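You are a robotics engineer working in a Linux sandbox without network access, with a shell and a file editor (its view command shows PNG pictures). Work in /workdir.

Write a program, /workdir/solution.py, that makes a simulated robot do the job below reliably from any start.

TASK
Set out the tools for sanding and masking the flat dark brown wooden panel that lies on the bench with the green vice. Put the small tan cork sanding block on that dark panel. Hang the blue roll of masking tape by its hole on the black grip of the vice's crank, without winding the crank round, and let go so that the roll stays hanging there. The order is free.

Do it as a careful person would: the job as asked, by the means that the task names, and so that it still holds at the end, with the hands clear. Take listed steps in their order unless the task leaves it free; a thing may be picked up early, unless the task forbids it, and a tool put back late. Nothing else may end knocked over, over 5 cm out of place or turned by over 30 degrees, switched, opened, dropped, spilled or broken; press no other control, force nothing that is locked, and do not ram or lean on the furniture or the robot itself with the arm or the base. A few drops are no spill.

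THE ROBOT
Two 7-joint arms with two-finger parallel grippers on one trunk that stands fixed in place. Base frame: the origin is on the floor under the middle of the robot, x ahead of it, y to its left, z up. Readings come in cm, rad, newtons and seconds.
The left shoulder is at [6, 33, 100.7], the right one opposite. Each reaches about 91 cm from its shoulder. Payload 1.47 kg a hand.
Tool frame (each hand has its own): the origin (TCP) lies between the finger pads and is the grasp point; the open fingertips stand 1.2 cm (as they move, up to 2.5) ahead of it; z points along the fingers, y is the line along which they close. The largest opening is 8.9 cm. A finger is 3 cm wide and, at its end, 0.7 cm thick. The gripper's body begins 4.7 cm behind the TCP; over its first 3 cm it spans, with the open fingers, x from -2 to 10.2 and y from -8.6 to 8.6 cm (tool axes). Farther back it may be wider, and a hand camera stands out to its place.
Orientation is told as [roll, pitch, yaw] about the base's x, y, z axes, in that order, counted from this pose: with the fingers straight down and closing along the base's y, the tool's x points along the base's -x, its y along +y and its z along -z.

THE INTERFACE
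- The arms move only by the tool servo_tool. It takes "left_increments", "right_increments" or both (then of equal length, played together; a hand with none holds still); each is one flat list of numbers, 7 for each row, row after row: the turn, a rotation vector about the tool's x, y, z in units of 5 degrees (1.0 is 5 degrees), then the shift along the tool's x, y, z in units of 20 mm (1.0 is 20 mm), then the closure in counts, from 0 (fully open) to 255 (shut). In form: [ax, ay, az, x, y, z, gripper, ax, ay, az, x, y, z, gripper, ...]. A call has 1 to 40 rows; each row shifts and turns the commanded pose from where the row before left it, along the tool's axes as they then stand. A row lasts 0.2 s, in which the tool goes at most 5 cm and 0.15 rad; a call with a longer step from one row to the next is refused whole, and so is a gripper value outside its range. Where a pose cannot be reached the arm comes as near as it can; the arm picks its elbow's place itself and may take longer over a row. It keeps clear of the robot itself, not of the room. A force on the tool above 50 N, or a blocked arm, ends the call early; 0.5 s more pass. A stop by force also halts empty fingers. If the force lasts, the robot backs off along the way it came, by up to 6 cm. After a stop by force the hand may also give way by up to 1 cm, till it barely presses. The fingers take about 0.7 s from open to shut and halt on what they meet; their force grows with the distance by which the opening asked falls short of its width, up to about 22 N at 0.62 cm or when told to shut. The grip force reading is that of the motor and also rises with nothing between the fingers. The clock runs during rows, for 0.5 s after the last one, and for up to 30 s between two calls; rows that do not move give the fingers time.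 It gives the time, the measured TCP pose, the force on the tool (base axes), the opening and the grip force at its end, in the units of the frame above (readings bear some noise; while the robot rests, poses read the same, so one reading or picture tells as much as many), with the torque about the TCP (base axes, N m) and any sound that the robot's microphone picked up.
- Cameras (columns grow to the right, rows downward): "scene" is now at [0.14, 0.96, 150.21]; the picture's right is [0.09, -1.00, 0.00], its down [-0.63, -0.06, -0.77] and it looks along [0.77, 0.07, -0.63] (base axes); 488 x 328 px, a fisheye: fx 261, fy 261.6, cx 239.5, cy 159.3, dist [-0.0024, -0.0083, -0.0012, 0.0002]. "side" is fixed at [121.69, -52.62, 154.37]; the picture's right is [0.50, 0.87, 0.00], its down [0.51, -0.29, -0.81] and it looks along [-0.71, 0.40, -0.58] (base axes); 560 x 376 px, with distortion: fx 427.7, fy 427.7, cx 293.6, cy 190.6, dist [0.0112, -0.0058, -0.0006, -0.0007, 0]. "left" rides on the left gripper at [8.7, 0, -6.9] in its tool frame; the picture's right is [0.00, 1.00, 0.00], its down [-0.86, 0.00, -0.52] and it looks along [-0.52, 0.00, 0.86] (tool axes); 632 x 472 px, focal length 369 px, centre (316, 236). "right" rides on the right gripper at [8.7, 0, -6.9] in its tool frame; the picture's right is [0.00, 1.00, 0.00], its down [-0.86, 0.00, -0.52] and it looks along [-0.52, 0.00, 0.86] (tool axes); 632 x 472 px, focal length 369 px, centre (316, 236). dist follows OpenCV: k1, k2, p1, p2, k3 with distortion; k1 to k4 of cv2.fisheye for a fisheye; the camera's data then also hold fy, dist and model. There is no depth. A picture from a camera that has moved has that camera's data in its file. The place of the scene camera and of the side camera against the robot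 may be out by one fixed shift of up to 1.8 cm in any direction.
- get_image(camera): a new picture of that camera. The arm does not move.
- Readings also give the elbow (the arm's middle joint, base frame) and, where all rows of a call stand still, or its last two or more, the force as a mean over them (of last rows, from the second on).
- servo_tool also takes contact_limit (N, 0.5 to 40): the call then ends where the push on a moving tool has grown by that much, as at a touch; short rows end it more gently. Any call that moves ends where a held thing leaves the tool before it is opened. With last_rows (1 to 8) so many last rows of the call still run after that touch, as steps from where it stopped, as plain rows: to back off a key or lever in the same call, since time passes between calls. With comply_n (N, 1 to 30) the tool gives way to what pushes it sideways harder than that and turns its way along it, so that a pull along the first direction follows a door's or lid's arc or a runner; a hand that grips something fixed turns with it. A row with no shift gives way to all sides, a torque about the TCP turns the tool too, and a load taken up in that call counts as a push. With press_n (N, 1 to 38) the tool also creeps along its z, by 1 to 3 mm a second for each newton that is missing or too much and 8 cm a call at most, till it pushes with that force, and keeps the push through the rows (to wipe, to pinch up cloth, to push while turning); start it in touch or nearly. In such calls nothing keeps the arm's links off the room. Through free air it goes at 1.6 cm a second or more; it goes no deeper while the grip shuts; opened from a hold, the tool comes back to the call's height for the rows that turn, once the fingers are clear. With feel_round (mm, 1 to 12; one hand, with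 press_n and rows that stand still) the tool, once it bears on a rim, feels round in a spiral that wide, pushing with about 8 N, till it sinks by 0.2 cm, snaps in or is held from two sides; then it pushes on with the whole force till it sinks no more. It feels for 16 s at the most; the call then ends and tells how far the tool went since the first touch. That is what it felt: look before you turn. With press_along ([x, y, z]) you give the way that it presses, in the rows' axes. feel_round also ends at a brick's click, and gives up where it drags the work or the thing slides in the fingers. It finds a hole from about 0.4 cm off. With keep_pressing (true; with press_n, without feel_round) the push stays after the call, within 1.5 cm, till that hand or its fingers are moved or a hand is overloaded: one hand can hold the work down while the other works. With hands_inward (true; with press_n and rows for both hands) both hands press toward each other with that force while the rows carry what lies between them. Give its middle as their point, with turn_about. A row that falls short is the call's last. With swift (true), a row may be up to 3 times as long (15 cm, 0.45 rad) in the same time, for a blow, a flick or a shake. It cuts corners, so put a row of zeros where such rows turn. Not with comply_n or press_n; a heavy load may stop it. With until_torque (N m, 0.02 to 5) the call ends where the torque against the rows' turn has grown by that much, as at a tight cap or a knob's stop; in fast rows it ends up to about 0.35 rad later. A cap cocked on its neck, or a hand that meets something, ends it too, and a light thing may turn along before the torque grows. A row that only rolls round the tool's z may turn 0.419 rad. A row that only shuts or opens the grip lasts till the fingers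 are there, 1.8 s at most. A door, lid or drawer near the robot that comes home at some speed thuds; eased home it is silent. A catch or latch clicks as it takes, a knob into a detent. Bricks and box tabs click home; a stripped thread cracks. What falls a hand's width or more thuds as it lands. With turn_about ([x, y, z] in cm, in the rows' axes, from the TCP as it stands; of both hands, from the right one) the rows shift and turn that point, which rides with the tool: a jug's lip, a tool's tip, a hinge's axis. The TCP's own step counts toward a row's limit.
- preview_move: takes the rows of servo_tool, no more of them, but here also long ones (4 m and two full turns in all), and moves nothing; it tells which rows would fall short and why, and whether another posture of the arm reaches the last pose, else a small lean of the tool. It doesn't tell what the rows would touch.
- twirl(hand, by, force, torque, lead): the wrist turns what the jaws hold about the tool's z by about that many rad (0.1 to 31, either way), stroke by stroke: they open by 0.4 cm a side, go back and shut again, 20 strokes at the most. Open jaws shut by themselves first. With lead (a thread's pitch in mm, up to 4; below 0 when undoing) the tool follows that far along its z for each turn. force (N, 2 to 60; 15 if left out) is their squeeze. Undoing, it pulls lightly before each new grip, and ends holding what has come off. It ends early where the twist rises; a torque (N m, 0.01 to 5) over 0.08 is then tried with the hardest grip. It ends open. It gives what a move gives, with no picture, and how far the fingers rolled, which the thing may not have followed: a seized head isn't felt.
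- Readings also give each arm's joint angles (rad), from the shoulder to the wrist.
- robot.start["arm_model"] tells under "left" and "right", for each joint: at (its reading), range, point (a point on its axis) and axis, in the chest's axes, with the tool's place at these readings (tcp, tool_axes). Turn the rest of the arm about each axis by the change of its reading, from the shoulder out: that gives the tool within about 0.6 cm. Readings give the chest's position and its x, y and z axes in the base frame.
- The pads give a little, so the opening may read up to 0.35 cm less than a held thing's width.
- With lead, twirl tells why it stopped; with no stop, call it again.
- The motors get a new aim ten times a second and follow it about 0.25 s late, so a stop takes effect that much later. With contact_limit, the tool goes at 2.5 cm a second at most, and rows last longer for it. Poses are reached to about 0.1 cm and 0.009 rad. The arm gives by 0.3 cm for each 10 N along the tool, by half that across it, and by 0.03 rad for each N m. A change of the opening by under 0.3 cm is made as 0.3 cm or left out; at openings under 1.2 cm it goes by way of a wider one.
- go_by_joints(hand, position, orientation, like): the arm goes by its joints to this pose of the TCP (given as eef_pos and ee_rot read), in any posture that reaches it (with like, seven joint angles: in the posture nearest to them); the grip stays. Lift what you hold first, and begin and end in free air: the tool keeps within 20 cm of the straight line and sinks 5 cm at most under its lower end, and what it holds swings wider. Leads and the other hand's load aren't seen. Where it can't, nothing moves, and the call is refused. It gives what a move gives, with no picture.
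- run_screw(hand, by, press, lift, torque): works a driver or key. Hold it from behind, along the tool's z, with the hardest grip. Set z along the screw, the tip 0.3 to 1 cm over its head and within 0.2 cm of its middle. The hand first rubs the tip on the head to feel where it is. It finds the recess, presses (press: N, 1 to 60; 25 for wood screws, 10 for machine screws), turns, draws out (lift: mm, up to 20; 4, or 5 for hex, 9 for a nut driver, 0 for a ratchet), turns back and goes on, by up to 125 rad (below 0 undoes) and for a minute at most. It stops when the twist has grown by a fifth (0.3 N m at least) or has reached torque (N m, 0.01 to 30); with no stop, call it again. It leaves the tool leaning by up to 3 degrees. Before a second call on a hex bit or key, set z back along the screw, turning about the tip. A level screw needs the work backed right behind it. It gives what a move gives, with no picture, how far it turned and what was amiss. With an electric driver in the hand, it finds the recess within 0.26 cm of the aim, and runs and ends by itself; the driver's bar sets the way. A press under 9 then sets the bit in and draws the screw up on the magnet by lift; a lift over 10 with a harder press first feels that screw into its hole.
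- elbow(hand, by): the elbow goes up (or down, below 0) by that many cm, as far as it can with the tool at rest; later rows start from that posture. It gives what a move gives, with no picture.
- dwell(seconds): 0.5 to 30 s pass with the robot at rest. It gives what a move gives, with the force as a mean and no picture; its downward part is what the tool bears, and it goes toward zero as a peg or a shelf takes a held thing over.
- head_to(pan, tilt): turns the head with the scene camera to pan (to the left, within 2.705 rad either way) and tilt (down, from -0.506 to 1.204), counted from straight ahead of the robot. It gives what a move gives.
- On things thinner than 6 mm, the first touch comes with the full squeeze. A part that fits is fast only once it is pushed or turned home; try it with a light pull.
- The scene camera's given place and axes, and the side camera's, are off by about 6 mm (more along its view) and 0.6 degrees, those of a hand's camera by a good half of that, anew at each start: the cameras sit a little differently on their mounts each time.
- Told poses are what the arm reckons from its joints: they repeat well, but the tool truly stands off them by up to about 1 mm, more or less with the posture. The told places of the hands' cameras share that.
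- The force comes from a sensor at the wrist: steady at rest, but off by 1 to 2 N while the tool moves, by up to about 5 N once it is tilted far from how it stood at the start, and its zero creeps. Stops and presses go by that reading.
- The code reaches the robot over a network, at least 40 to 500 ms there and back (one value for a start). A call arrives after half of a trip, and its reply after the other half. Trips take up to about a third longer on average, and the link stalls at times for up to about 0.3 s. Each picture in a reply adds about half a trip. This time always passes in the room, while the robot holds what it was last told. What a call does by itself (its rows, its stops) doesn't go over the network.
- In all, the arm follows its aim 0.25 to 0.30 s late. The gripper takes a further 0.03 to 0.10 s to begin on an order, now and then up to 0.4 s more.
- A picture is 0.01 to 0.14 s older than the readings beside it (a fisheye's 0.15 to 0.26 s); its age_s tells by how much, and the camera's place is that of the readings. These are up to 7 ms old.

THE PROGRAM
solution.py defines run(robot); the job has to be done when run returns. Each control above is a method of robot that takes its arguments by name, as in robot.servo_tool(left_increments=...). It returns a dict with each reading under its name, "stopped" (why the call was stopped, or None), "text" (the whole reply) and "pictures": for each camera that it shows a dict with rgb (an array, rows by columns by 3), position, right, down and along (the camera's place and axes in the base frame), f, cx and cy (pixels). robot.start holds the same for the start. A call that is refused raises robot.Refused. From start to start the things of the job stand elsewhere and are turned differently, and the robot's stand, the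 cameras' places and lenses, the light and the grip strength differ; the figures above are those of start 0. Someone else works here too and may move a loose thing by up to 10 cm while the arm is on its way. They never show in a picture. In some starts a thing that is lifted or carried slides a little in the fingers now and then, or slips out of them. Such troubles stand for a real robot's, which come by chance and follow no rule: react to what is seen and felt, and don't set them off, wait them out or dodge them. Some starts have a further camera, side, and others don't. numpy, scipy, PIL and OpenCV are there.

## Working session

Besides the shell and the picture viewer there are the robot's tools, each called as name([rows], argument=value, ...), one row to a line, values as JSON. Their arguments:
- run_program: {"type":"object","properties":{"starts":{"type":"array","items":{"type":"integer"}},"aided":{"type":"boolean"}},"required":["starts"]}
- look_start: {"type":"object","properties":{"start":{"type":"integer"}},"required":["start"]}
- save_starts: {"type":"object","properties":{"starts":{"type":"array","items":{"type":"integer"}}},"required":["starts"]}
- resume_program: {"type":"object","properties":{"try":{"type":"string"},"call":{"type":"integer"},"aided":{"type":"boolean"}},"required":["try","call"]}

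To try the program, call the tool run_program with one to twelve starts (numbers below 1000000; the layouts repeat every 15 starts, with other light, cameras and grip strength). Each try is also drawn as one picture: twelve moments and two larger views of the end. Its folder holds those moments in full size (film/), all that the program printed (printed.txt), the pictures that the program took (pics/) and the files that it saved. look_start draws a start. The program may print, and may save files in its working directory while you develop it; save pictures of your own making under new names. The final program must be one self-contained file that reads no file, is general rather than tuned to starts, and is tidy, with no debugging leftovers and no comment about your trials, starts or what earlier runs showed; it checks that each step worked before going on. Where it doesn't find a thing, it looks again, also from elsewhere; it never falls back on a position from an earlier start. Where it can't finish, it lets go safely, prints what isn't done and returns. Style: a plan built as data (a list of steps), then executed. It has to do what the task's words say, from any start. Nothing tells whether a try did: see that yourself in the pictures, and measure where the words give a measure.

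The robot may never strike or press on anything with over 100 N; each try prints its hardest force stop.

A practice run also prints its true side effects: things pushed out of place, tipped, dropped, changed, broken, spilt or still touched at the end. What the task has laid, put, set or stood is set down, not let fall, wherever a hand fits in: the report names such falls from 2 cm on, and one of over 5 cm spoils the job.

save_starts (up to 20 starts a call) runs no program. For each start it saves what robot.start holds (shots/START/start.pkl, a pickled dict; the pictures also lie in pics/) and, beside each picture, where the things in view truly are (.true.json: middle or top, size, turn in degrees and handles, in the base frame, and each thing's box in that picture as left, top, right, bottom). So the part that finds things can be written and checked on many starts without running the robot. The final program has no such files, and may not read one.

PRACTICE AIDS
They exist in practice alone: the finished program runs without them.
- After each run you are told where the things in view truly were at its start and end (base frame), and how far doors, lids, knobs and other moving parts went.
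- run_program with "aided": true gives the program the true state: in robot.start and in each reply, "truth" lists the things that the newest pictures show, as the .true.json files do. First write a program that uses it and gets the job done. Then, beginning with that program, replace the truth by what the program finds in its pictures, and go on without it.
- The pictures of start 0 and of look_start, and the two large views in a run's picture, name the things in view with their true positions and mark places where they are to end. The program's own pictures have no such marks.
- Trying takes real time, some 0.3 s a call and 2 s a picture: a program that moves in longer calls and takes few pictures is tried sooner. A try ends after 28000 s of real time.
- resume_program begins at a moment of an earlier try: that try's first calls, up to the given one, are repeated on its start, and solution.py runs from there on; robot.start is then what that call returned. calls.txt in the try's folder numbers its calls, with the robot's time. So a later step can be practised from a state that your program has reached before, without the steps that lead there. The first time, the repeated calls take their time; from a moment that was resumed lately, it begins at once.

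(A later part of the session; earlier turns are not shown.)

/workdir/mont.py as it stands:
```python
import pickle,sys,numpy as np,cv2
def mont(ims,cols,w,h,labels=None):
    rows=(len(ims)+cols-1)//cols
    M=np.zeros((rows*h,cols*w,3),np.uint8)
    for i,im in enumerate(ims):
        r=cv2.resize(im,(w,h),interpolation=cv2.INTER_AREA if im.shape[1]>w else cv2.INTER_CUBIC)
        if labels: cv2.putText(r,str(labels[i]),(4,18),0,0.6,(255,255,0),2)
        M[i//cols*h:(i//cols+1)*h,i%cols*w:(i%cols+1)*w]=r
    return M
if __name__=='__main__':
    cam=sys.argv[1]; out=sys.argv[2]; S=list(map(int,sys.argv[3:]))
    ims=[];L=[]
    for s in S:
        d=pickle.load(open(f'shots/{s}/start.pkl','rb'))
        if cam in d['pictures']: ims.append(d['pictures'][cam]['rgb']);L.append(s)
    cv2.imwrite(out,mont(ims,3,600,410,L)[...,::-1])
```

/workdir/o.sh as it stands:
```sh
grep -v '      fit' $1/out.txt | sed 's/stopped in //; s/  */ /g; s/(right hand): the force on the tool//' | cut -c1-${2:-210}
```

```bash
cd /workdir && sh o.sh runs/010_start13 250 | sed -n '/== pick_up block/,$p' | grep -v survey
```

```text
== pick_up block 3.3
 grasp right 2.0 [87.95 -7.42 90.98] [0.07 0.81] 8.88 [0.5 0. 2.39]
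 grip 8.88 8.89
 move t=30.4 r p=[ 87.42 -7.43 101.02] yl=[0.08 0.81] q=[ 0.41 1.01 -0.18 0.76 -0.11 0.6 0.37] F=[-1.6, -0.2, 0.4] w=8.89 err [-0.06 0.14 0.04] top 117.6
 look 8 [('cork', [90.0, -7.4, 89.7], -86.0, 0), ('waln', [84.3, -30.4, 88.9], 74.0, 0), ('mask', [67.0, -1.1, 89.2], 4.0, 0)]
 move t=32.1 r p=[87.91 -7.56 94.74] yl=[0.08 0.81] q=[ 0.41 1.07 -0.19 0.84 -0.12 0.47 0.4 ] F=[-1.8, -0.3, 0.4] w=8.89 err [-0.04 -0.11 -0.04] top 94.8
 look 9 [('cork', [90.0, -7.4, 89.7], -86.0, 0), ('waln', [84.3, -30.4, 88.9], 74.0, 0), ('mask', [67.0, -1.1, 89.2], 4.0, 0)]
 move t=33.3 r p=[88.01 -7.43 94.56] yl=[0.09 0.81] q=[ 0.41 1.08 -0.19 0.83 -0.12 0.47 0.39] F=[-1.8, -0.2, 0.1] w=8.89 err [0.08 0.05 0.08] top 94.5
 move t=35.4 r p=[87.95 -7.52 90.92] yl=[0.08 0.81] q=[ 0.42 1.11 -0.21 0.88 -0.12 0.38 0.42] F=[-1.7, 0.0, 0.4] w=8.89 err [ 0.02 -0.04 -0.06] top 91.0
 grip 0 6.19
 move t=39.0 r p=[87.91 -7.5 93.4 ] yl=[0.08 0.81] q=[ 0.42 1.08 -0.2 0.86 -0.12 0.43 0.41] F=[-1.4, -0.3, -0.8] w=6.01 err [-0.04 0.02 -0.05] top 93.4
 look 10 [('cork', [90.0, -7.5, 89.8], -85.0, 0), ('waln', [84.3, -30.4, 88.9], 74.0, 0), ('mask', [67.0, -1.1, 89.2], 4.0, 0)]
 hold [-1.26 0. 4.21] tilt 0.86
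== lay_on_panel 3.8
 move t=40.9 r p=[ 86.7 -11.6 96.98] yl=[0.01 0.82] q=[ 0.43 0.91 -0.26 1.08 -0.14 0.39 0.46] F=[-2.0, -0.3, -0.6] w=0.0 row 5 (right hand): the held thing left the tool; the commanded pose is now the err [ 4.67 17.93 -0.71] top 99.2
>>> While trying to put the cork block on the dark panel: row 5 (right hand): the held thing left the tool; the commanded pose is now the measured one
 grip 0 0.0
== locate panel 3.9
 move t=45.8 r p=[ 77.05 -30.44 119.04] yl=[0.04 0.65] q=[ 0.1 0.39 -0.1 1.16 0.06 0.94 -0.03] F=[-1.5, -0.1, -0.4] w=0.0 err [0.05 0.01 0.05] top 119.0
 swing True t=46.7 r p=[ 77.05 -30.41 118.96] yl=[0.04 0.65] q=[ 0.04 0.39 -0.01 1.17 0.01 0.94 -0. ] F=[-1.2, -0.1, 0.1] w=0.0 
 grip 8.88 8.89
 look 11 [('cork', [89.5, -7.4, 89.7], -86.0, 0), ('waln', [84.3, -30.4, 88.9], 74.0, 0), ('mask', [67.0, -1.1, 89.2], 4.0, 0)]
== locate block 4.3
 swing True t=49.9 r p=[ 78.11 -10.76 117.49] yl=[0.3 0.8] q=[ 0.3 0.46 -0.01 1.21 0. 0.68 0. ] F=[-1.6, 0.2, 0.1] w=8.89 
 look 12 [('cork', [89.5, -7.4, 89.7], -86.0, 0), ('waln', [84.3, -30.4, 88.9], 74.0, 0), ('mask', [67.0, -1.1, 89.2], 4.0, 0)]
== choose_arm block 4.7
== pick_up block 4.8
 grasp right 3.1 [87.42 -7.27 90.98] [-0.09 0.81] 8.88 [0.5 0. 2.39]
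 grip 8.88 8.89
 move t=54.2 r p=[ 86.74 -7.49 101. ] yl=[-0.08 0.81] q=[ 0.48 1.02 -0.29 0.73 -0.17 0.68 0.6 ] F=[-2.0, 0.0, 0.2] w=8.89 err [0.04 0. 0.02] top 117.6
 look 14 [('cork', [89.5, -7.4, 89.7], -86.0, 0), ('waln', [84.3, -30.4, 88.9], 74.0, 0), ('mask', [67.0, -1.1, 89.2], 4.0, 0)]
 move t=55.9 r p=[87.38 -7.4 94.73] yl=[-0.08 0.81] q=[ 0.48 1.09 -0.31 0.81 -0.18 0.55 0.64] F=[-1.8, -0.5, 0.0] w=8.89 err [-0.04 -0.06 -0.05] top 94.8
 look 15 [('cork', [89.5, -7.4, 89.7], -86.0, 0), ('waln', [84.3, -30.4, 88.9], 74.0, 0), ('mask', [67.0, -1.1, 89.2], 4.0, 0)]
 move t=57.2 r p=[87.47 -7.28 94.49] yl=[-0.07 0.82] q=[ 0.48 1.09 -0.31 0.8 -0.19 0.54 0.63] F=[-1.8, -0.2, 0.2] w=8.89 err [0.03 0.09 0.01] top 94.5
 move t=59.2 r p=[87.42 -7.4 90.93] yl=[-0.06 0.8 ] q=[ 0.48 1.13 -0.3 0.84 -0.19 0.48 0.64] F=[-1.8, -0.2, 0.2] w=8.89 err [-0.02 -0.03 -0.05] top 91.0
 grip 0 6.24
 move t=62.3 r p=[87.42 -7.37 93.47] yl=[-0.06 0.8 ] q=[ 0.48 1.1 -0.29 0.81 -0.18 0.53 0.62] F=[-1.8, -0.2, -0.7] w=6.24 err [ 0. 0.03 -0.01] top 93.5
 look 16 [('cork', [89.6, -7.6, 92.2], -92.0, 0), ('waln', [84.3, -30.4, 88.9], 74.0, 0), ('mask', [67.0, -1.1, 89.2], 4.0, 0)]
 hold [ 0.11 -0.09 3.55] tilt 0.68
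== lay_on_panel 5.4
 move t=65.3 r p=[ 85.62 -15.44 100.51] yl=[0.13 0.76] q=[ 0.25 0.78 -0.04 1.15 -0.09 0.45 0.17] F=[-1.4, -0.2, 0.0] w=0.0 row 8 (right hand): the held thing left the tool; the commanded pose is now the err [ 3.35 15.99 3.82] top 103.3
>>> While trying to put the cork block on the dark panel: row 8 (right hand): the held thing left the tool; the commanded pose is now the measured one
 grip 0 0.0
== locate panel 5.5
 move t=69.8 r p=[ 76.96 -30.49 118.96] yl=[0.03 0.65] q=[ 0.06 0.38 -0.03 1.18 0.02 0.93 -0.01] F=[-1.3, 0.1, -0.3] w=0.0 err [ 0.01 -0.01 -0.03] top 119.0
 swing True t=70.7 r p=[ 76.97 -30.47 118.99] yl=[0.03 0.65] q=[ 0.06 0.39 -0.03 1.18 0.02 0.93 -0.01] F=[-1.5, 0.0, -0.3] w=0.0 
 grip 8.88 8.89
 look 17 [('cork', [88.7, -10.7, 89.7], -95.0, 0), ('waln', [84.3, -30.4, 88.9], 74.0, 0), ('mask', [67.0, -1.1, 89.2], 4.0, 0)]
== locate block 6.0
 swing True t=74.5 r p=[ 78.84 -13.51 118.16] yl=[0.26 0.75] q=[ 0.23 0.5 0.05 1.08 -0.03 0.81 0.02] F=[-1.4, 0.1, 0.0] w=8.89 
 look 18 [('cork', [88.7, -10.7, 89.7], -95.0, 0), ('waln', [84.3, -30.4, 88.9], 74.0, 0), ('mask', [67.0, -1.1, 89.2], 4.0, 0)]
== choose_arm block 6.4
== pick_up block 6.5
 grasp right 4.2 [ 86.84 -10.29 90.98] [-0.33 0.81] 8.88 [ 0.5 -0. 2.39]
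 grip 8.88 8.89
 move t=79.5 r p=[ 85.73 -10.59 101.11] yl=[-0.33 0.82] q=[ 0.52 1.01 -0.36 0.75 -0.32 0.81 0.9 ] F=[-1.5, -0.4, 0.3] w=8.89 err [0.09 0.04 0.13] top 118.0
 look 20 [('cork', [88.7, -10.7, 89.7], -95.0, 0), ('waln', [84.3, -30.4, 88.9], 74.0, 0), ('mask', [67.0, -1.1, 89.2], 4.0, 0)]
 move t=81.2 r p=[ 86.25 -10.33 94.72] yl=[-0.37 0.81] q=[ 0.52 1.1 -0.38 0.76 -0.32 0.75 0.99] F=[-2.1, -0.4, 0.2] w=8.89 err [ 0.01 -0.01 -0.06] top 94.8
 look 21 [('cork', [88.7, -10.7, 89.7], -95.0, 0), ('waln', [84.3, -30.4, 88.9], 74.0, 0), ('mask', [67.0, -1.1, 89.2], 4.0, 0)]
 move t=82.5 r p=[ 86.23 -10.34 94.54] yl=[-0.37 0.81] q=[ 0.53 1.1 -0.38 0.76 -0.33 0.74 0.99] F=[-1.9, -0.5, 0.2] w=8.89 err [-0.02 0.03 0.06] top 94.5
 move t=84.5 r p=[ 86.72 -10.3 90.94] yl=[-0.37 0.81] q=[ 0.52 1.18 -0.39 0.71 -0.33 0.73 1.03] F=[-2.0, -0.3, 0.1] w=8.89 err [-0.02 -0.07 -0.04] top 91.0
 grip 0 6.19
 move t=88.2 r p=[ 86.54 -10.35 93.41] yl=[-0.37 0.8 ] q=[ 0.52 1.15 -0.38 0.69 -0.32 0.77 0.99] F=[-1.5, -0.2, -0.6] w=6.01 err [ 0.07 -0.04 -0.21] top 93.6
 look 22 [('cork', [89.0, -11.4, 90.1], -111.0, 0), ('waln', [84.3, -30.4, 88.9], 74.0, 0), ('mask', [67.0, -1.1, 89.2], 4.0, 0)]
 hold [-0.45 -0.09 4.14] tilt 0.9
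== lay_on_panel 7.0
 move t=93.1 r p=[ 81.37 -31.02 96.82] yl=[0.24 0.91] q=[-0.4 0.63 0.49 1.69 -0. 0.01 -0.35] F=[-1.9, -0.3, -0.8] w=6.01 err [-0.05 -0. -0.1 ] top 105.7
 look 23 [('cork', [84.2, -30.4, 93.8], -76.0, 6), ('waln', [84.3, -30.4, 88.9], 74.0, 0), ('mask', [67.0, -1.1, 89.2], 4.0, 0)]
 hold [-0.63 -0.02 4.3 ] tilt 0.87
 move t=94.3 r p=[ 81.47 -30.93 96.82] yl=[0.24 0.87] q=[-0.36 0.62 0.46 1.66 -0.01 0.07 -0.34] F=[-1.7, -0.3, -0.9] w=6.01 err [-0.04 -0.01 0.05] top 96.8
 move t=96.3 r p=[ 81.55 -30.94 94.81] yl=[0.24 0.87] q=[-0.36 0.66 0.44 1.67 -0.02 0.02 -0.34] F=[-1.7, 0.0, -0.8] w=6.01 row 6  changed by as much as was asked; the err [ 0.04 -0.02 2.84] top 92.0
 grip 8.88 8.89
== check_on_panel 7.2
 move t=100.6 r p=[ 77.06 -30.63 118.99] yl=[0.03 0.65] q=[-0.14 0.39 0.24 1.17 -0.13 0.93 0.06] F=[-1.3, 0.1, -0.2] w=8.89 err [ 0.01 -0.12 0. ] top 119.0
 swing True t=101.7 r p=[ 77.01 -30.48 119.08] yl=[0.04 0.64] q=[ 0. 0.39 0.05 1.16 -0.02 0.95 0.01] F=[-1.4, 0.1, 0.2] w=8.89 
 look 24 [('cork', [84.1, -30.4, 91.5], -76.0, 0), ('waln', [84.3, -30.4, 88.9], 74.0, 0), ('mask', [67.0, -1.1, 89.2], 4.0, 0)]
>>> Done: put the cork block on the dark panel
== measure_grip 7.7
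== locate roll 7.7
 swing True t=104.4 r p=[ 60.59 -4.45 118.97] yl=[0.48 0.65] q=[ 0.39 0.02 0.09 1.66 -0. 0.82 0. ] F=[-1.2, 0.1, -0.2] w=8.89 
 look 25 [('cork', [84.1, -30.4, 91.5], -76.0, 0), ('waln', [84.3, -30.4, 88.9], 74.0, 0), ('mask', [67.0, -1.1, 89.2], 4.0, 0)]
== choose_arm roll 8.1
== pick_up roll 8.1
 grasp right 0.0 [67.73 -5.53 90.8 ] [0.17 0. ] 4.6 [ 0. -4.58 1.55]
 grip 4.6 4.63
 move t=110.0 r p=[ 66.86 -5.92 100.86] yl=[0.18 0.01] q=[ 0.42 0.8 -0.01 0.76 0.01 1.57 0.24] F=[0.0, 0.2, 0.0] w=4.63 err [0.04 0.02 0.06] top 119.0
 look 27 [('cork', [84.1, -30.4, 91.5], -76.0, 0), ('waln', [84.3, -30.4, 88.9], 74.0, 0), ('mask', [67.0, -1.1, 89.2], 4.0, 0)]
 move t=111.6 r p=[67.8 -5.62 94.52] yl=[ 0.18 -0.01] q=[ 0.42 0.83 -0.01 0.88 0.01 1.44 0.24] F=[-0.3, 0.0, 0.1] w=4.6 err [-0.05 -0.03 -0.08] top 94.6
 look 28 [('cork', [84.1, -30.4, 91.5], -76.0, 0), ('waln', [84.3, -30.4, 88.9], 74.0, 0), ('mask', [67.0, -1.1, 89.2], 4.0, 0)]
 move t=112.8 r p=[67.91 -5.63 94.34] yl=[0.18 0. ] q=[ 0.42 0.82 -0.01 0.91 0.01 1.41 0.24] F=[-0.1, 0.1, -0.1] w=4.63 err [ 0.03 -0.05 0.04] top 94.3
 move t=114.9 r p=[67.86 -5.51 90.74] yl=[ 0.17 -0. ] q=[ 0.42 0.82 -0.01 1.02 0.01 1.31 0.24] F=[-0.2, 0.4, 0.0] w=4.6 err [-0.02 0.07 -0.06] top 90.8
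 grip 0 2.0
 move t=117.7 r p=[67.87 -5.52 93.24] yl=[0.17 0. ] q=[ 0.42 0.82 -0.01 0.95 0.01 1.38 0.24] F=[0.4, 0.3, -0.9] w=2.0 err [ 0.01 0. -0.01] top 93.2
 look 29 [('cork', [84.1, -30.4, 91.5], -76.0, 0), ('waln', [84.3, -30.4, 88.9], 74.0, 0), ('mask', [67.0, -1.1, 91.8], 4.0, 0)]
 hold [ 0.08 -4.38 1.38] tilt 0.01
== carry_to_grip 8.4
 move t=126.0 r p=[38.95 10.67 99.26] yl=[0. 1.58] q=[ 0.83 0.31 0.57 2.22 -1.83 1.59 2.47] F=[-3.1, -1.4, -1.0] w=2.0 err [-0.1 -0.09 -0.05] top 109.4
 look 30 [('cork', [84.1, -30.4, 91.5], -76.0, 0), ('waln', [84.3, -30.4, 88.9], 74.0, 0), ('mask', [40.2, 15.2, 99.1], -96.0, 91)]
 hold [ 0.02 -4.37 1.07] tilt -0.0
 move t=127.2 r p=[39.42 10.76 99.39] yl=[0. 1.57] q=[ 0.82 0.31 0.57 2.22 -1.83 1.57 2.46] F=[-2.9, -1.4, -1.2] w=2.0 err [ 0.06 -0.01 0.01] top 99.4
== hang_on_grip 8.6
 move t=131.2 r p=[46.87 10.69 99.29] yl=[0. 1.57] q=[ 0.77 0.35 0.44 2.13 -1.96 1.44 2.45] F=[-4.0, -3.7, -1.7] w=2.0 row 5  changed by as much as was asked; the err [-0.49 -0.1 -0.09] top 99.4
 move t=132.3 r p=[46.86 10.7 99.33] yl=[0. 1.57] q=[ 0.77 0.35 0.44 2.13 -1.96 1.44 2.45] F=[-3.7, -3.1, -2.4] w=2.0 row 3  changed by as much as was asked; the err [-0.5 -0.09 -0.05] top 99.4
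 grip 0 2.0
 move t=134.2 r p=[46.89 10.77 99.39] yl=[0.02 1.57] q=[ 0.77 0.35 0.44 2.14 -1.98 1.42 2.46] F=[-13.2, -12.0, 0.4] w=2.0 err [-0.47 -0.02 0.01] top 99.4
 move t=137.8 r p=[39.83 10.96 99.39] yl=[-0.01 1.57] q=[ 0.86 0.32 0.52 2.19 -1.82 1.56 2.46] F=[-2.6, -1.3, -1.1] w=2.0 err [0.47 0.19 0.01] top 99.4
>>> While trying to hang the roll of tape on the crank's grip: the roll met something before it was on the grip
 grip 0 2.0
 move t=146.0 r p=[65.71 -7.95 92.7 ] yl=[0.45 0. ] q=[ 0.8 0.75 -0.64 1.21 0.44 1.31 -0.28] F=[-0.1, 0.3, -1.1] w=2.0 err [-0.06 0.03 -0.09] top 106.9
 look 31 [('cork', [84.1, -30.4, 91.5], -76.0, 0), ('waln', [84.3, -30.4, 88.9], 74.0, 0), ('mask', [63.7, -4.0, 91.5], 20.0, 0)]
 hold [ 0.08 -4.35 1.15] tilt 0.0
 move t=147.2 r p=[65.78 -7.98 92.43] yl=[ 0.46 -0. ] q=[ 0.78 0.76 -0.63 1.2 0.45 1.32 -0.29] F=[0.0, 0.1, -1.0] w=2.0 err [0.07 0. 0.05] top 92.4
 move t=149.1 r p=[65.72 -8. 90.56] yl=[0.46 0.01] q=[ 0.79 0.76 -0.62 1.26 0.45 1.25 -0.29] F=[-0.2, 0.4, 0.1] w=2.0 row 6  changed by as much as was asked; the err [ 0.01 -0.02 1.18] top 89.4
 grip 4.0 4.03
 move t=151.8 r p=[65.73 -8.02 98.49] yl=[0.46 0.01] q=[ 0.74 0.73 -0.62 1.06 0.41 1.46 -0.25] F=[0.0, -0.1, -0.4] w=4.03 err [ 0.01 -0.02 -0.06] top 98.6
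== measure_grip 8.9
== locate roll 8.9
 move t=155.1 r p=[ 57.31 -7.21 119.04] yl=[0.46 0.65] q=[ 1.19 -0.16 -0.66 1.81 -0.18 0.81 0.12] F=[-1.2, 0.3, -0.4] w=4.03 err [-0.01 0.11 0.05] top 119.0
 swing True t=156.8 r p=[ 57.33 -7.33 118.97] yl=[0.46 0.65] q=[ 0.46 -0.13 0.01 1.82 0. 0.8 0. ] F=[-1.5, 0.1, -0.2] w=4.03 
 grip 8.88 8.89
 look 32 [('cork', [84.1, -30.4, 91.5], -76.0, 0), ('waln', [84.3, -30.4, 88.9], 74.0, 0), ('mask', [63.6, -4.0, 89.2], 20.0, 0)]
== choose_arm roll 9.3
== pick_up roll 9.3
 grasp right 0.0 [65.81 -7.91 90.8 ] [0.52 0. ] 4.6 [ 0. -4.58 1.55]
 grip 4.6 4.55
 move t=162.7 r p=[ 65.81 -7.87 100.82] yl=[ 0.53 -0. ] q=[ 0.41 0.69 -0.02 0.95 0.01 1.51 -0.13] F=[0.1, 0.4, 0.6] w=4.55 err [-0. 0.04 0.02] top 119.0
 look 34 [('cork', [84.1, -30.4, 91.5], -76.0, 0), ('waln', [84.3, -30.4, 88.9], 74.0, 0), ('mask', [63.6, -4.0, 89.2], 20.0, 0)]
 move t=164.2 r p=[65.98 -7.95 94.6 ] yl=[ 0.52 -0. ] q=[ 0.41 0.67 -0.02 1.16 0. 1.32 -0.13] F=[-0.2, 0.3, 0.1] w=4.55 err [ 0.02 -0.03 0. ] top 94.6
 look 35 [('cork', [84.1, -30.4, 91.5], -76.0, 0), ('waln', [84.3, -30.4, 88.9], 74.0, 0), ('mask', [63.6, -4.0, 89.2], 20.0, 0)]
 move t=165.5 r p=[66. -7.99 94.27] yl=[0.52 0. ] q=[ 0.4 0.67 -0.01 1.17 0.01 1.3 -0.13] F=[-0.2, 0.1, 0.1] w=4.55 err [-0.01 -0.06 -0.03] top 94.3
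 move t=167.5 r p=[66. -7.89 90.77] yl=[0.52 0. ] q=[ 0.4 0.68 -0.01 1.24 0.01 1.21 -0.13] F=[-0.1, 0.3, 0.1] w=4.55 err [-0.01 0.04 -0.03] top 90.8
 grip 0 1.95
 move t=170.1 r p=[66. -7.92 93.33] yl=[0.52 0. ] q=[ 0.4 0.67 -0.01 1.19 0.01 1.28 -0.13] F=[-0.1, 0.2, -1.4] w=1.95 err [-0.01 -0.03 0.04] top 93.3
 look 36 [('cork', [84.1, -30.4, 91.5], -76.0, 0), ('waln', [84.3, -30.4, 88.9], 74.0, 0), ('mask', [63.8, -4.1, 91.8], 19.0, 0)]
 hold [ 0.12 -4.35 1.43] tilt 0.01
== carry_to_grip 9.7
 move t=178.4 r p=[39.05 10.81 99.33] yl=[0. 1.57] q=[ 0.83 0.31 0.57 2.22 -1.83 1.58 2.47] F=[-2.8, -1.3, -1.0] w=1.87 err [0.05 0.02 0.06] top 99.3
 look 37 [('cork', [84.1, -30.4, 91.5], -76.0, 0), ('waln', [84.3, -30.4, 88.9], 74.0, 0), ('mask', [40.7, 15.3, 99.3], -92.0, 91)]
 hold [ 0.16 -4.34 1.46] tilt -0.01
 move t=179.6 r p=[39.06 10.79 99.33] yl=[0.01 1.56] q=[ 0.82 0.3 0.58 2.22 -1.82 1.57 2.46] F=[-2.9, -1.5, -1.2] w=1.87 err [ 0.09 -0.01 0.07] top 99.3
== hang_on_grip 9.8
 move t=184.0 r p=[46.9 10.72 99.18] yl=[0. 1.56] q=[ 0.73 0.36 0.49 2.13 -1.96 1.45 2.44] F=[-2.8, -1.2, -1.4] w=1.87 row 5  changed by as much as was asked; the err [-0.07 -0.1 -0.08] top 99.3
 move t=185.2 r p=[46.86 10.76 99.18] yl=[0. 1.56] q=[ 0.73 0.36 0.49 2.13 -1.96 1.44 2.44] F=[-3.5, -2.1, -1.6] w=1.87 row 2  changed by as much as was asked; the err [-0.11 -0.06 -0.08] top 99.3
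 look 38 [('cork', [84.1, -30.4, 91.5], -76.0, 0), ('waln', [84.3, -30.4, 88.9], 74.0, 0), ('mask', [48.5, 15.2, 99.1], -90.0, 90)]
 hold [ 0.15 -4.29 1.48] tilt -0.02
 move t=188.2 r p=[46.94 10.84 97.35] yl=[0. 1.55] q=[ 0.74 0.41 0.48 2.12 -1.97 1.46 2.47] F=[-2.9, -1.3, 0.7] w=1.87 row 11  changed by as much as was asked; the err [-0.01 -0.03 1.12] top 96.2
 grip 4.0 4.0
 move t=192.3 r p=[37.87 10.86 97.38] yl=[0. 1.55] q=[ 0.85 0.35 0.58 2.22 -1.81 1.61 2.5 ] F=[-2.6, -1.5, 0.0] w=4.0 err [-0.07 0.04 0.05] top 97.3
== check_hanging 9.9
 look 39 [('cork', [84.1, -30.4, 91.5], -76.0, 0), ('waln', [84.3, -30.4, 88.9], 74.0, 0), ('mask', [48.6, 14.9, 97.3], -91.0, 90)]
>>> Done: hang the roll of tape on the crank's grip
== clear_hands 10.0
 move t=202.0 r p=[ 36.38 -51.77 128.03] yl=[-0.55 0.3 ] q=[ 0.8 -0.7 -0.6 1.58 -0.63 1.87 0.54] F=[-0.4, 0.5, -0.3] w=4.0 err [-0.3 0.04 0.03] top 128.0
 swing True t=204.3 r p=[ 36.72 -51.84 127.96] yl=[-0.55 0.3 ] q=[-0.54 -0.43 -0.01 1.63 -0.01 1.65 0.01] F=[-0.7, 0.2, -0.1] w=4.0 
>>> Done: take the hands clear
```

View /workdir/runs/010_start13/film.png

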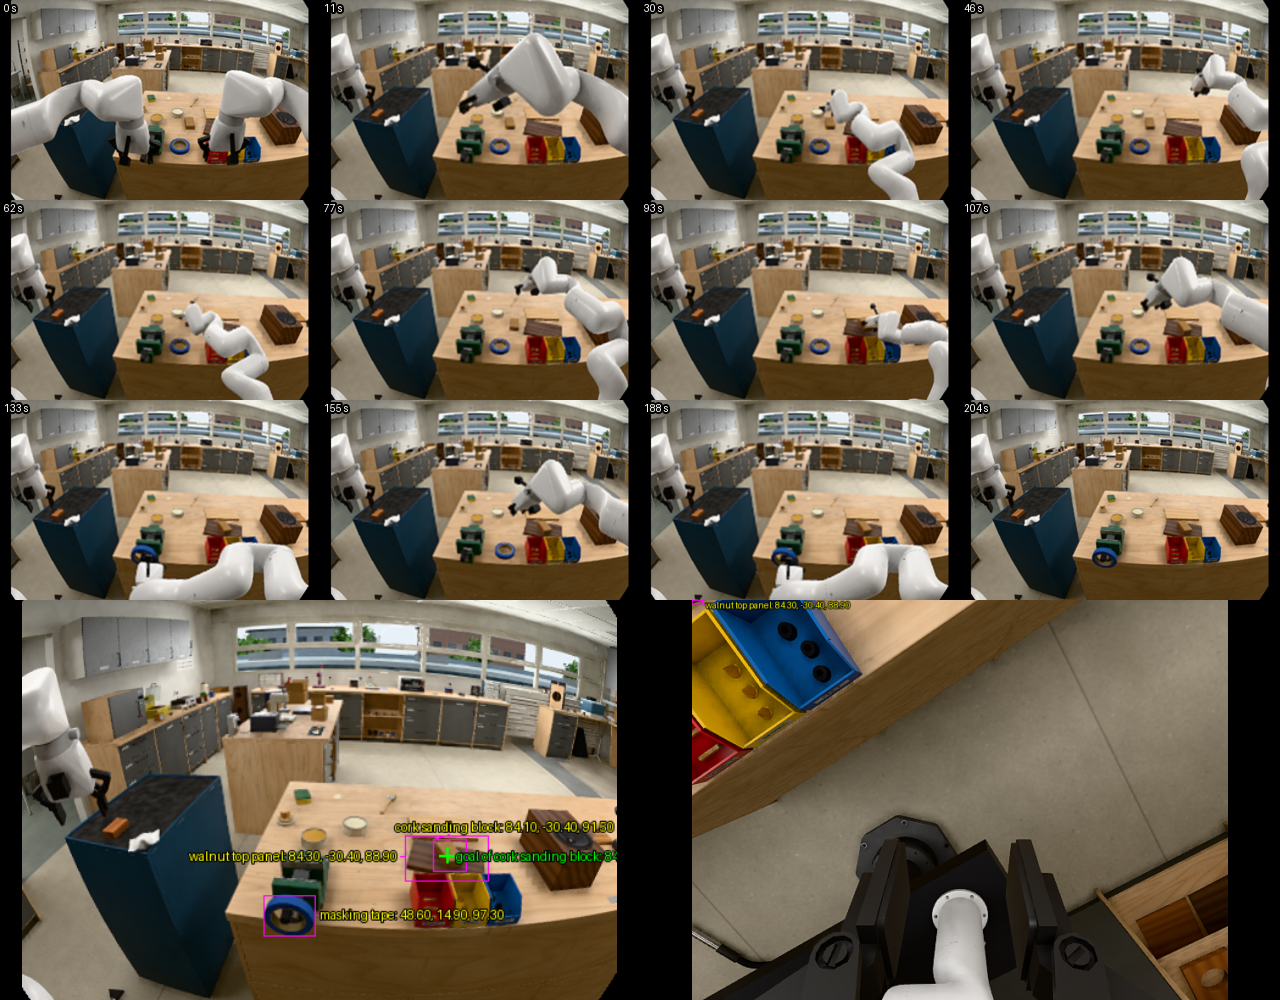

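```bash
cd /workdir && for s in 7 8; do echo "#### $s"; sh o.sh runs/010_start$s 250 | sed -n '/== pick_up block/,/== locate roll/p' | grep -E 'grasp|grip|look|hold|>>>|row|==' | sed "s/, ('waln.*//" ; done; sh o.sh runs/010_start8 250 | tail -12
```

```text
#### 7
== pick_up block 3.2
 grasp right 0.5 [74.15 -4.27 90.85] [0.07 0.27] 8.88 [-0.1 0. 1.17]
 grip 8.88 8.89
 look 8 [('cork', [74.5, -4.4, 89.7], -86.0, 0)
 look 9 [('cork', [74.5, -4.4, 89.7], -86.0, 0)
 grip 0 6.19
 look 10 [('cork', [74.5, -4.3, 92.2], -86.0, 0)
 hold [-0.38 0.02 1.8 ] tilt 0.24
== lay_on_panel 3.7
 move t=42.5 r p=[ 76.17 -28.28 96.13] yl=[-0.1 0.25] q=[ 0.14 0.65 -0.09 1.23 0.02 1.02 0.16] F=[0.0, -0.2, -0.2] w=0.0 row 13 (right hand): the held thing left the tool; the commanded pose is now th err [-1.46 20.53 0.29] top 97.0
>>> While trying to put the cork block on the dark panel: row 13 (right hand): the held thing left the tool; the commanded pose is now the measured one
 grip 0 0.0
== locate panel 3.8
 grip 8.88 8.89
 look 11 [('cork', [75.9, -20.0, 89.7], -92.0, 0)
 survey ['panel', 'block'] {'roll': (([ 54.33, -10.95, 89.25]), 0), 'grip': (([ 42.87, 14.99, 100. ]), -1), 'block': (([ 75.89, -20.15, 89.7 ]), -2), 'panel': (([ 77.75, -48.68, 88.9 ]), 77)}
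== locate block 4.3
 look 12 [('cork', [75.9, -20.0, 89.7], -92.0, 0)
 survey ['panel', 'block', 'roll'] {'roll': (([ 54.25, -11.31, 89.25]), 0), 'grip': (([ 42.87, 14.99, 100. ]), -1), 'panel': (([ 77.49, -48.94, 88.9 ]), 77), 'block': (([ 75.79, -19.98, 89.7 ]), -2)}
== choose_arm block 4.7
== pick_up block 4.8
 grasp right 0.5 [ 75.57 -19.97 90.85] [-0.04 0.27] 8.88 [-0.1 0. 1.17]
 grip 8.88 8.89
 look 14 [('cork', [75.9, -20.0, 89.7], -92.0, 0)
 look 15 [('cork', [75.9, -20.0, 89.7], -92.0, 0)
 grip 0 6.19
 look 16 [('cork', [75.9, -20.0, 92.2], -92.0, 0)
 hold [-0.4 0. 1.81] tilt 0.24
== lay_on_panel 5.3
 look 17 [('cork', [77.8, -49.0, 94.3], -103.0, 1)
 hold [-0.47 0.03 2.11] tilt 0.22
 move t=73.2 r p=[ 77.53 -48.88 93.2 ] yl=[-0.23 0.22] q=[-0.18 0.84 -0.08 0.98 0.06 1.11 -0.01] F=[0.1, -0.3, 0.1] w=6.19 row 6  changed by as much as was asked; the err [0.04 0.03 2.33] top 90.9
 grip 8.88 8.89
== check_on_panel 5.5
 look 18 [('cork', [77.7, -49.0, 91.5], -103.0, 0)
 survey ['panel', 'block'] {'roll': (([ 54.25, -11.31, 89.25]), 0), 'grip': (([ 42.87, 14.99, 100. ]), -1), 'panel': (([ 77.76, -48.71, 88.9 ]), 77), 'block': (([ 77.66, -48.67, 91.5 ]), -194)}
>>> Done: put the cork block on the dark panel
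== measure_grip 6.0
== locate roll 6.0
#### 8
== pick_up block 3.3
 grasp right 0.5 [ 80.91 -24.05 90.85] [0.06 0.27] 8.88 [-0.1 -0. 1.17]
 grip 8.88 8.88
 look 8 [('cork', [81.1, -23.8, 89.7], 94.0, 0)
 look 9 [('cork', [84.8, -16.6, 89.7], 85.0, 0)
>>> While trying to put the cork block on the dark panel: the block has moved
== locate panel 3.8
 look 10 [('cork', [85.0, -16.3, 89.7], 85.0, 0)
 survey ['panel', 'block'] {'grip': (([ 43.02, 9.93, 100. ]), -1), 'roll': (([ 58.93, -14.98, 89.25]), 0), 'block': (([ 85.08, -16.95, 89.7 ]), -185), 'panel': (([ 80.09, -47.19, 88.9 ]), -267)}
== locate block 4.2
 look 11 [('cork', [85.0, -16.3, 89.7], 85.0, 0)
 survey ['block'] {'grip': (([ 43.02, 9.93, 100. ]), -1), 'roll': (([ 58.93, -14.98, 89.25]), 0), 'panel': (([ 80.09, -47.19, 88.9 ]), -267), 'block': (([ 85.05, -16.42, 89.7 ]), -5)}
== choose_arm block 4.6
== pick_up block 4.7
 grasp right 1.4 [ 83.14 -16.25 91.01] [-0.08 0.54] 8.88 [0.97 0. 2.1 ]
 grip 8.88 8.88
 look 13 [('cork', [85.0, -16.3, 89.7], 85.0, 0)
 look 14 [('cork', [85.0, -16.3, 89.7], 85.0, 0)
 grip 0 6.22
 look 15 [('cork', [85.0, -16.4, 92.2], 85.0, 0)
 hold [ 0.81 -0.03 2.66] tilt 0.56
== lay_on_panel 5.2
 move t=53.0 r p=[ 80.7 -30.73 97.61] yl=[-0.02 0.55] q=[ 0.06 0.61 -0.03 1.39 -0.03 0.59 0.08] F=[0.1, 0.1, -0.1] w=0.0 row 9 (right hand): the held thing left the tool; the commanded pose is now the err [ 2.7 16.6 1.78] top 97.6
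>>> While trying to put the cork block on the dark panel: row 9 (right hand): the held thing left the tool; the commanded pose is now the measured one
 grip 0 0.0
== locate panel 5.3
 grip 8.88 8.88
 look 16 [('cork', [81.5, -25.4, 89.7], 89.0, 0)
 survey ['panel', 'block'] {'grip': (([ 43.02, 9.93, 100. ]), -1), 'roll': (([ 58.93, -14.98, 89.25]), 0), 'block': (([ 81.53, -25.93, 89.7 ]), -2), 'panel': (([ 80.08, -47.19, 88.9 ]), -267)}
== locate block 5.8
 look 17 [('cork', [81.5, -25.4, 89.7], 89.0, 0)
 survey ['panel', 'block'] {'grip': (([ 43.02, 9.93, 100. ]), -1), 'roll': (([ 58.93, -14.98, 89.25]), 0), 'panel': (([ 79.99, -47. , 88.9 ]), -267), 'block': (([ 81.54, -25.64, 89.7 ]), -2)}
== choose_arm block 6.2
== pick_up block 6.3
 grasp right 0.5 [ 81.32 -25.64 90.85] [-0.03 0.27] 8.88 [-0.1 0. 1.17]
 grip 8.88 8.88
 look 19 [('cork', [81.5, -25.4, 89.7], 89.0, 0)
 look 20 [('cork', [81.5, -25.4, 89.7], 89.0, 0)
 grip 0 6.22
 look 21 [('cork', [81.6, -25.4, 92.1], 89.0, 0)
 hold [-0.36 0.01 1.83] tilt 0.24
== lay_on_panel 6.8
 look 22 [('cork', [79.9, -46.9, 94.7], 78.0, 1)
 hold [-0.43 0.03 1.96] tilt 0.23
 move t=80.5 r p=[ 79.87 -46.94 92.83] yl=[-0.21 0.24] q=[-0.17 0.96 -0.04 0.79 0.04 1.16 0.01] F=[0.1, 0.2, -0.6] w=6.22 row 7  changed by as much as was asked; the err [-0.09 0.02 2.12] top 90.7
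 grip 8.88 8.88
== check_on_panel 7.0
 look 23 [('cork', [80.0, -46.9, 91.5], 78.0, 0)
 survey ['panel', 'block'] {'grip': (([ 43.02, 9.93, 100. ]), -1), 'roll': (([ 58.93, -14.98, 89.25]), 0), 'panel': (([ 80.1 , -47.19, 88.9 ]), -267), 'block': (([ 80.03, -46.91, 91.5 ]), -193)}
>>> Done: put the cork block on the dark panel
== measure_grip 7.5
== locate roll 7.5
 move t=116.9 r p=[41.7 5.72 97.33] yl=[-0.03 1.57] q=[ 1.4 0.73 -0.09 2.02 1.4 -1.43 -0.37] F=[-0.2, 0.4, -0.1] w=1.96 row 12  changed by as much as was asked; the err [0.06 0.05 1.06] top 96.3
 grip 4.0 3.96
 move t=121.0 r p=[32.66 5.98 97.37] yl=[-0.03 1.56] q=[ 1.7 0.71 -0.19 2.07 1.64 -1.45 -0.38] F=[-0.3, 0.1, -0.4] w=3.96 err [-0.04 0.03 0.03] top 97.3
== check_hanging 8.4
 look 31 [('cork', [80.0, -46.9, 91.5], 78.0, 0), ('waln', [80.1, -47.0, 88.9], 93.0, 0), ('mask', [43.7, 10.0, 97.3], -92.0, 90)]
>>> Done: hang the roll of tape on the crank's grip
== clear_hands 8.5
 move t=129.7 r p=[ 36.4 -48.44 126.48] yl=[-0.52 0.38] q=[ 0.82 -0.05 -1.18 1.13 3.04 -1.66 -3.02] F=[-0.1, 0.0, -0.4] w=3.96 err [-0.3 3.37 -1.52] top 128.0
>>> While trying to take the hands clear: the right arm fell short of its aim
== clear_hands 8.6
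 swing True t=135.7 r p=[ 36.67 -51.8 127.99] yl=[-0.55 0.3 ] q=[-0.55 -0.43 -0. 1.63 -0. 1.65 0.01] F=[-0.1, 0.0, -0.4] w=3.96 
>>> Done: take the hands clear
```

```bash
cd /workdir && python showlog.py 010_start13:9,10,16,22,23,30 && grep -h 'grasp right' runs/0{08,09,10}_*/out.txt | cut -c1-120
```

```text
  grasp right 1.4 [ 86.93 -14.53  91.02] [0.4  0.68] 8.88 [-0.43  0.    1.34]
  grasp right 0.0 [ 66.55 -18.52  90.8 ] [0.17 0.  ] 4.6 [-0.   -4.57  1.55]
  grasp right 0.0 [ 66.32 -13.44  90.8 ] [0.35 0.  ] 4.6 [-0.   -4.57  1.55]
  grasp right 0.3 [ 56.3  -15.32  90.71] [0.88 0.14] 8.88 [-0.03  0.    1.01]
  grasp right 0.0 [66.91 -2.96 90.8 ] [-0.7  0. ] 4.6 [-0.   -4.57  1.55]
  grasp right 1.4 [79.36 -6.87 91.02] [-0.55  0.68] 8.88 [-0.43  0.    1.34]
  grasp right 0.0 [ 61.25 -12.27  90.8 ] [0.35 0.  ] 4.6 [ 0.   -4.57  1.55]
  grasp right 3.0 [ 89.44 -12.78  90.98] [0.13 0.81] 8.88 [1.54 0.   3.48]
  grasp right 0.0 [ 64.67 -11.62  90.8 ] [-1.05  0.  ] 4.6 [ 0.   -4.57  1.55]
  grasp right 0.0 [ 69.07 -12.72  90.8 ] [4.71 0.  ] 4.6 [ 0.   -4.58  1.55]
  grasp right 1.6 [ 84.19 -14.52  90.98] [-0.59  0.81] 8.88 [-0.53 -0.    1.3 ]
  grasp right 0.0 [66.72 -2.58 90.8 ] [-0.35  0.  ] 4.6 [ 0.   -4.58  1.55]
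  grasp right 0.0 [63.08 -9.7  90.8 ] [0.35 0.  ] 4.6 [ 0.   -4.57  1.55]
  grasp right 1.7 [ 65.84 -59.18  91.02] [-1.49  0.68] 8.88 [0.74 0.   2.28]
  grasp right 0.0 [ 60.09 -54.02  90.53] [-1.53  0.  ] 8.88 [0.   0.   0.83]
  grasp right 0.0 [ 50.7  -48.54  90.8 ] [-0.35  0.  ] 4.6 [ 0.   -4.57  1.55]
  grasp right 3.1 [80.07  3.09 90.98] [-0.18  0.81] 7.4 [0.5  0.   2.39]
  grasp right 0.0 [63.15 -5.83 90.8 ] [1.05 0.  ] 4.6 [ 0.   -4.57  1.55]
  grasp right 2.5 [81.66 -0.41 91.02] [0.18 0.68] 8.88 [-0.43  0.    1.34]
  grasp right 0.0 [68.75 -5.77 90.8 ] [0.87 0.  ] 4.6 [ 0.   -4.57  1.55]
  grasp right 1.1 [75.87  4.12 90.95] [0.13 0.41] 8.88 [-1.58 -0.    0.68]
  grasp right 0.0 [58.41  2.51 90.8 ] [0.52 0.  ] 4.6 [ 0.   -4.58  1.55]
  grasp right 2.0 [87.95 -7.42 90.98] [0.07 0.81] 8.88 [0.5  0.   2.39]
  grasp right 3.1 [87.42 -7.27 90.98] [-0.09  0.81] 8.88 [0.5  0.   2.39]
  grasp right 4.2 [ 86.84 -10.29  90.98] [-0.33  0.81] 8.88 [ 0.5  -0.    2.39]
  grasp right 0.0 [67.73 -5.53 90.8 ] [0.17 0.  ] 4.6 [ 0.   -4.58  1.55]
  grasp right 0.0 [65.81 -7.91 90.8 ] [0.52 0.  ] 4.6 [ 0.   -4.58  1.55]
  grasp right 0.0 [ 53.41 -65.74  90.53] [0.95 0.  ] 8.88 [0.   0.   0.83]
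  grasp right 0.0 [ 41.95 -51.92  90.8 ] [-0.52  0.  ] 4.6 [ 0.   -4.58  1.55]
  grasp right 5.4 [72.21  2.18 90.95] [0.79 0.41] 8.88 [ 3.47 -0.    2.85]
  grasp right 0.0 [64.26 -5.64 90.8 ] [1.05 0.  ] 4.6 [ 0.   -4.58  1.55]
  grasp right 0.5 [74.15 -4.27 90.85] [0.07 0.27] 8.88 [-0.1   0.    1.17]
  grasp right 0.5 [ 75.57 -19.97  90.85] [-0.04  0.27] 8.88 [-0.1   0.    1.17]
  grasp right 0.0 [ 55.61 -15.51  90.8 ] [0.35 0.  ] 4.6 [ 0.   -4.58  1.55]
  grasp right 0.0 [ 58.53 -20.32  90.8 ] [0.17 0.  ] 4.6 [ 0.   -4.57  1.55]
  grasp right 0.5 [ 80.91 -24.05  90.85] [0.06 0.27] 8.88 [-0.1  -0.    1.17]
  grasp right 1.4 [ 83.14 -16.25  91.01] [-0.08  0.54] 8.88 [0.97 0.   2.1 ]
  grasp right 0.5 [ 81.32 -25.64  90.85] [-0.03  0.27] 8.88 [-0.1   0.    1.17]
  grasp right 0.0 [ 62.56 -17.11  90.8 ] [1.05 0.  ] 4.6 [ 0.   -4.58  1.55]
  grasp right 1.1 [80.79 -7.4  90.95] [0.28 0.41] 8.88 [1.17 0.   1.87]
  grasp right 0.0 [63.84  2.2  90.8 ] [-0.35  0.  ] 4.6 [-0.   -4.57  1.55]
```

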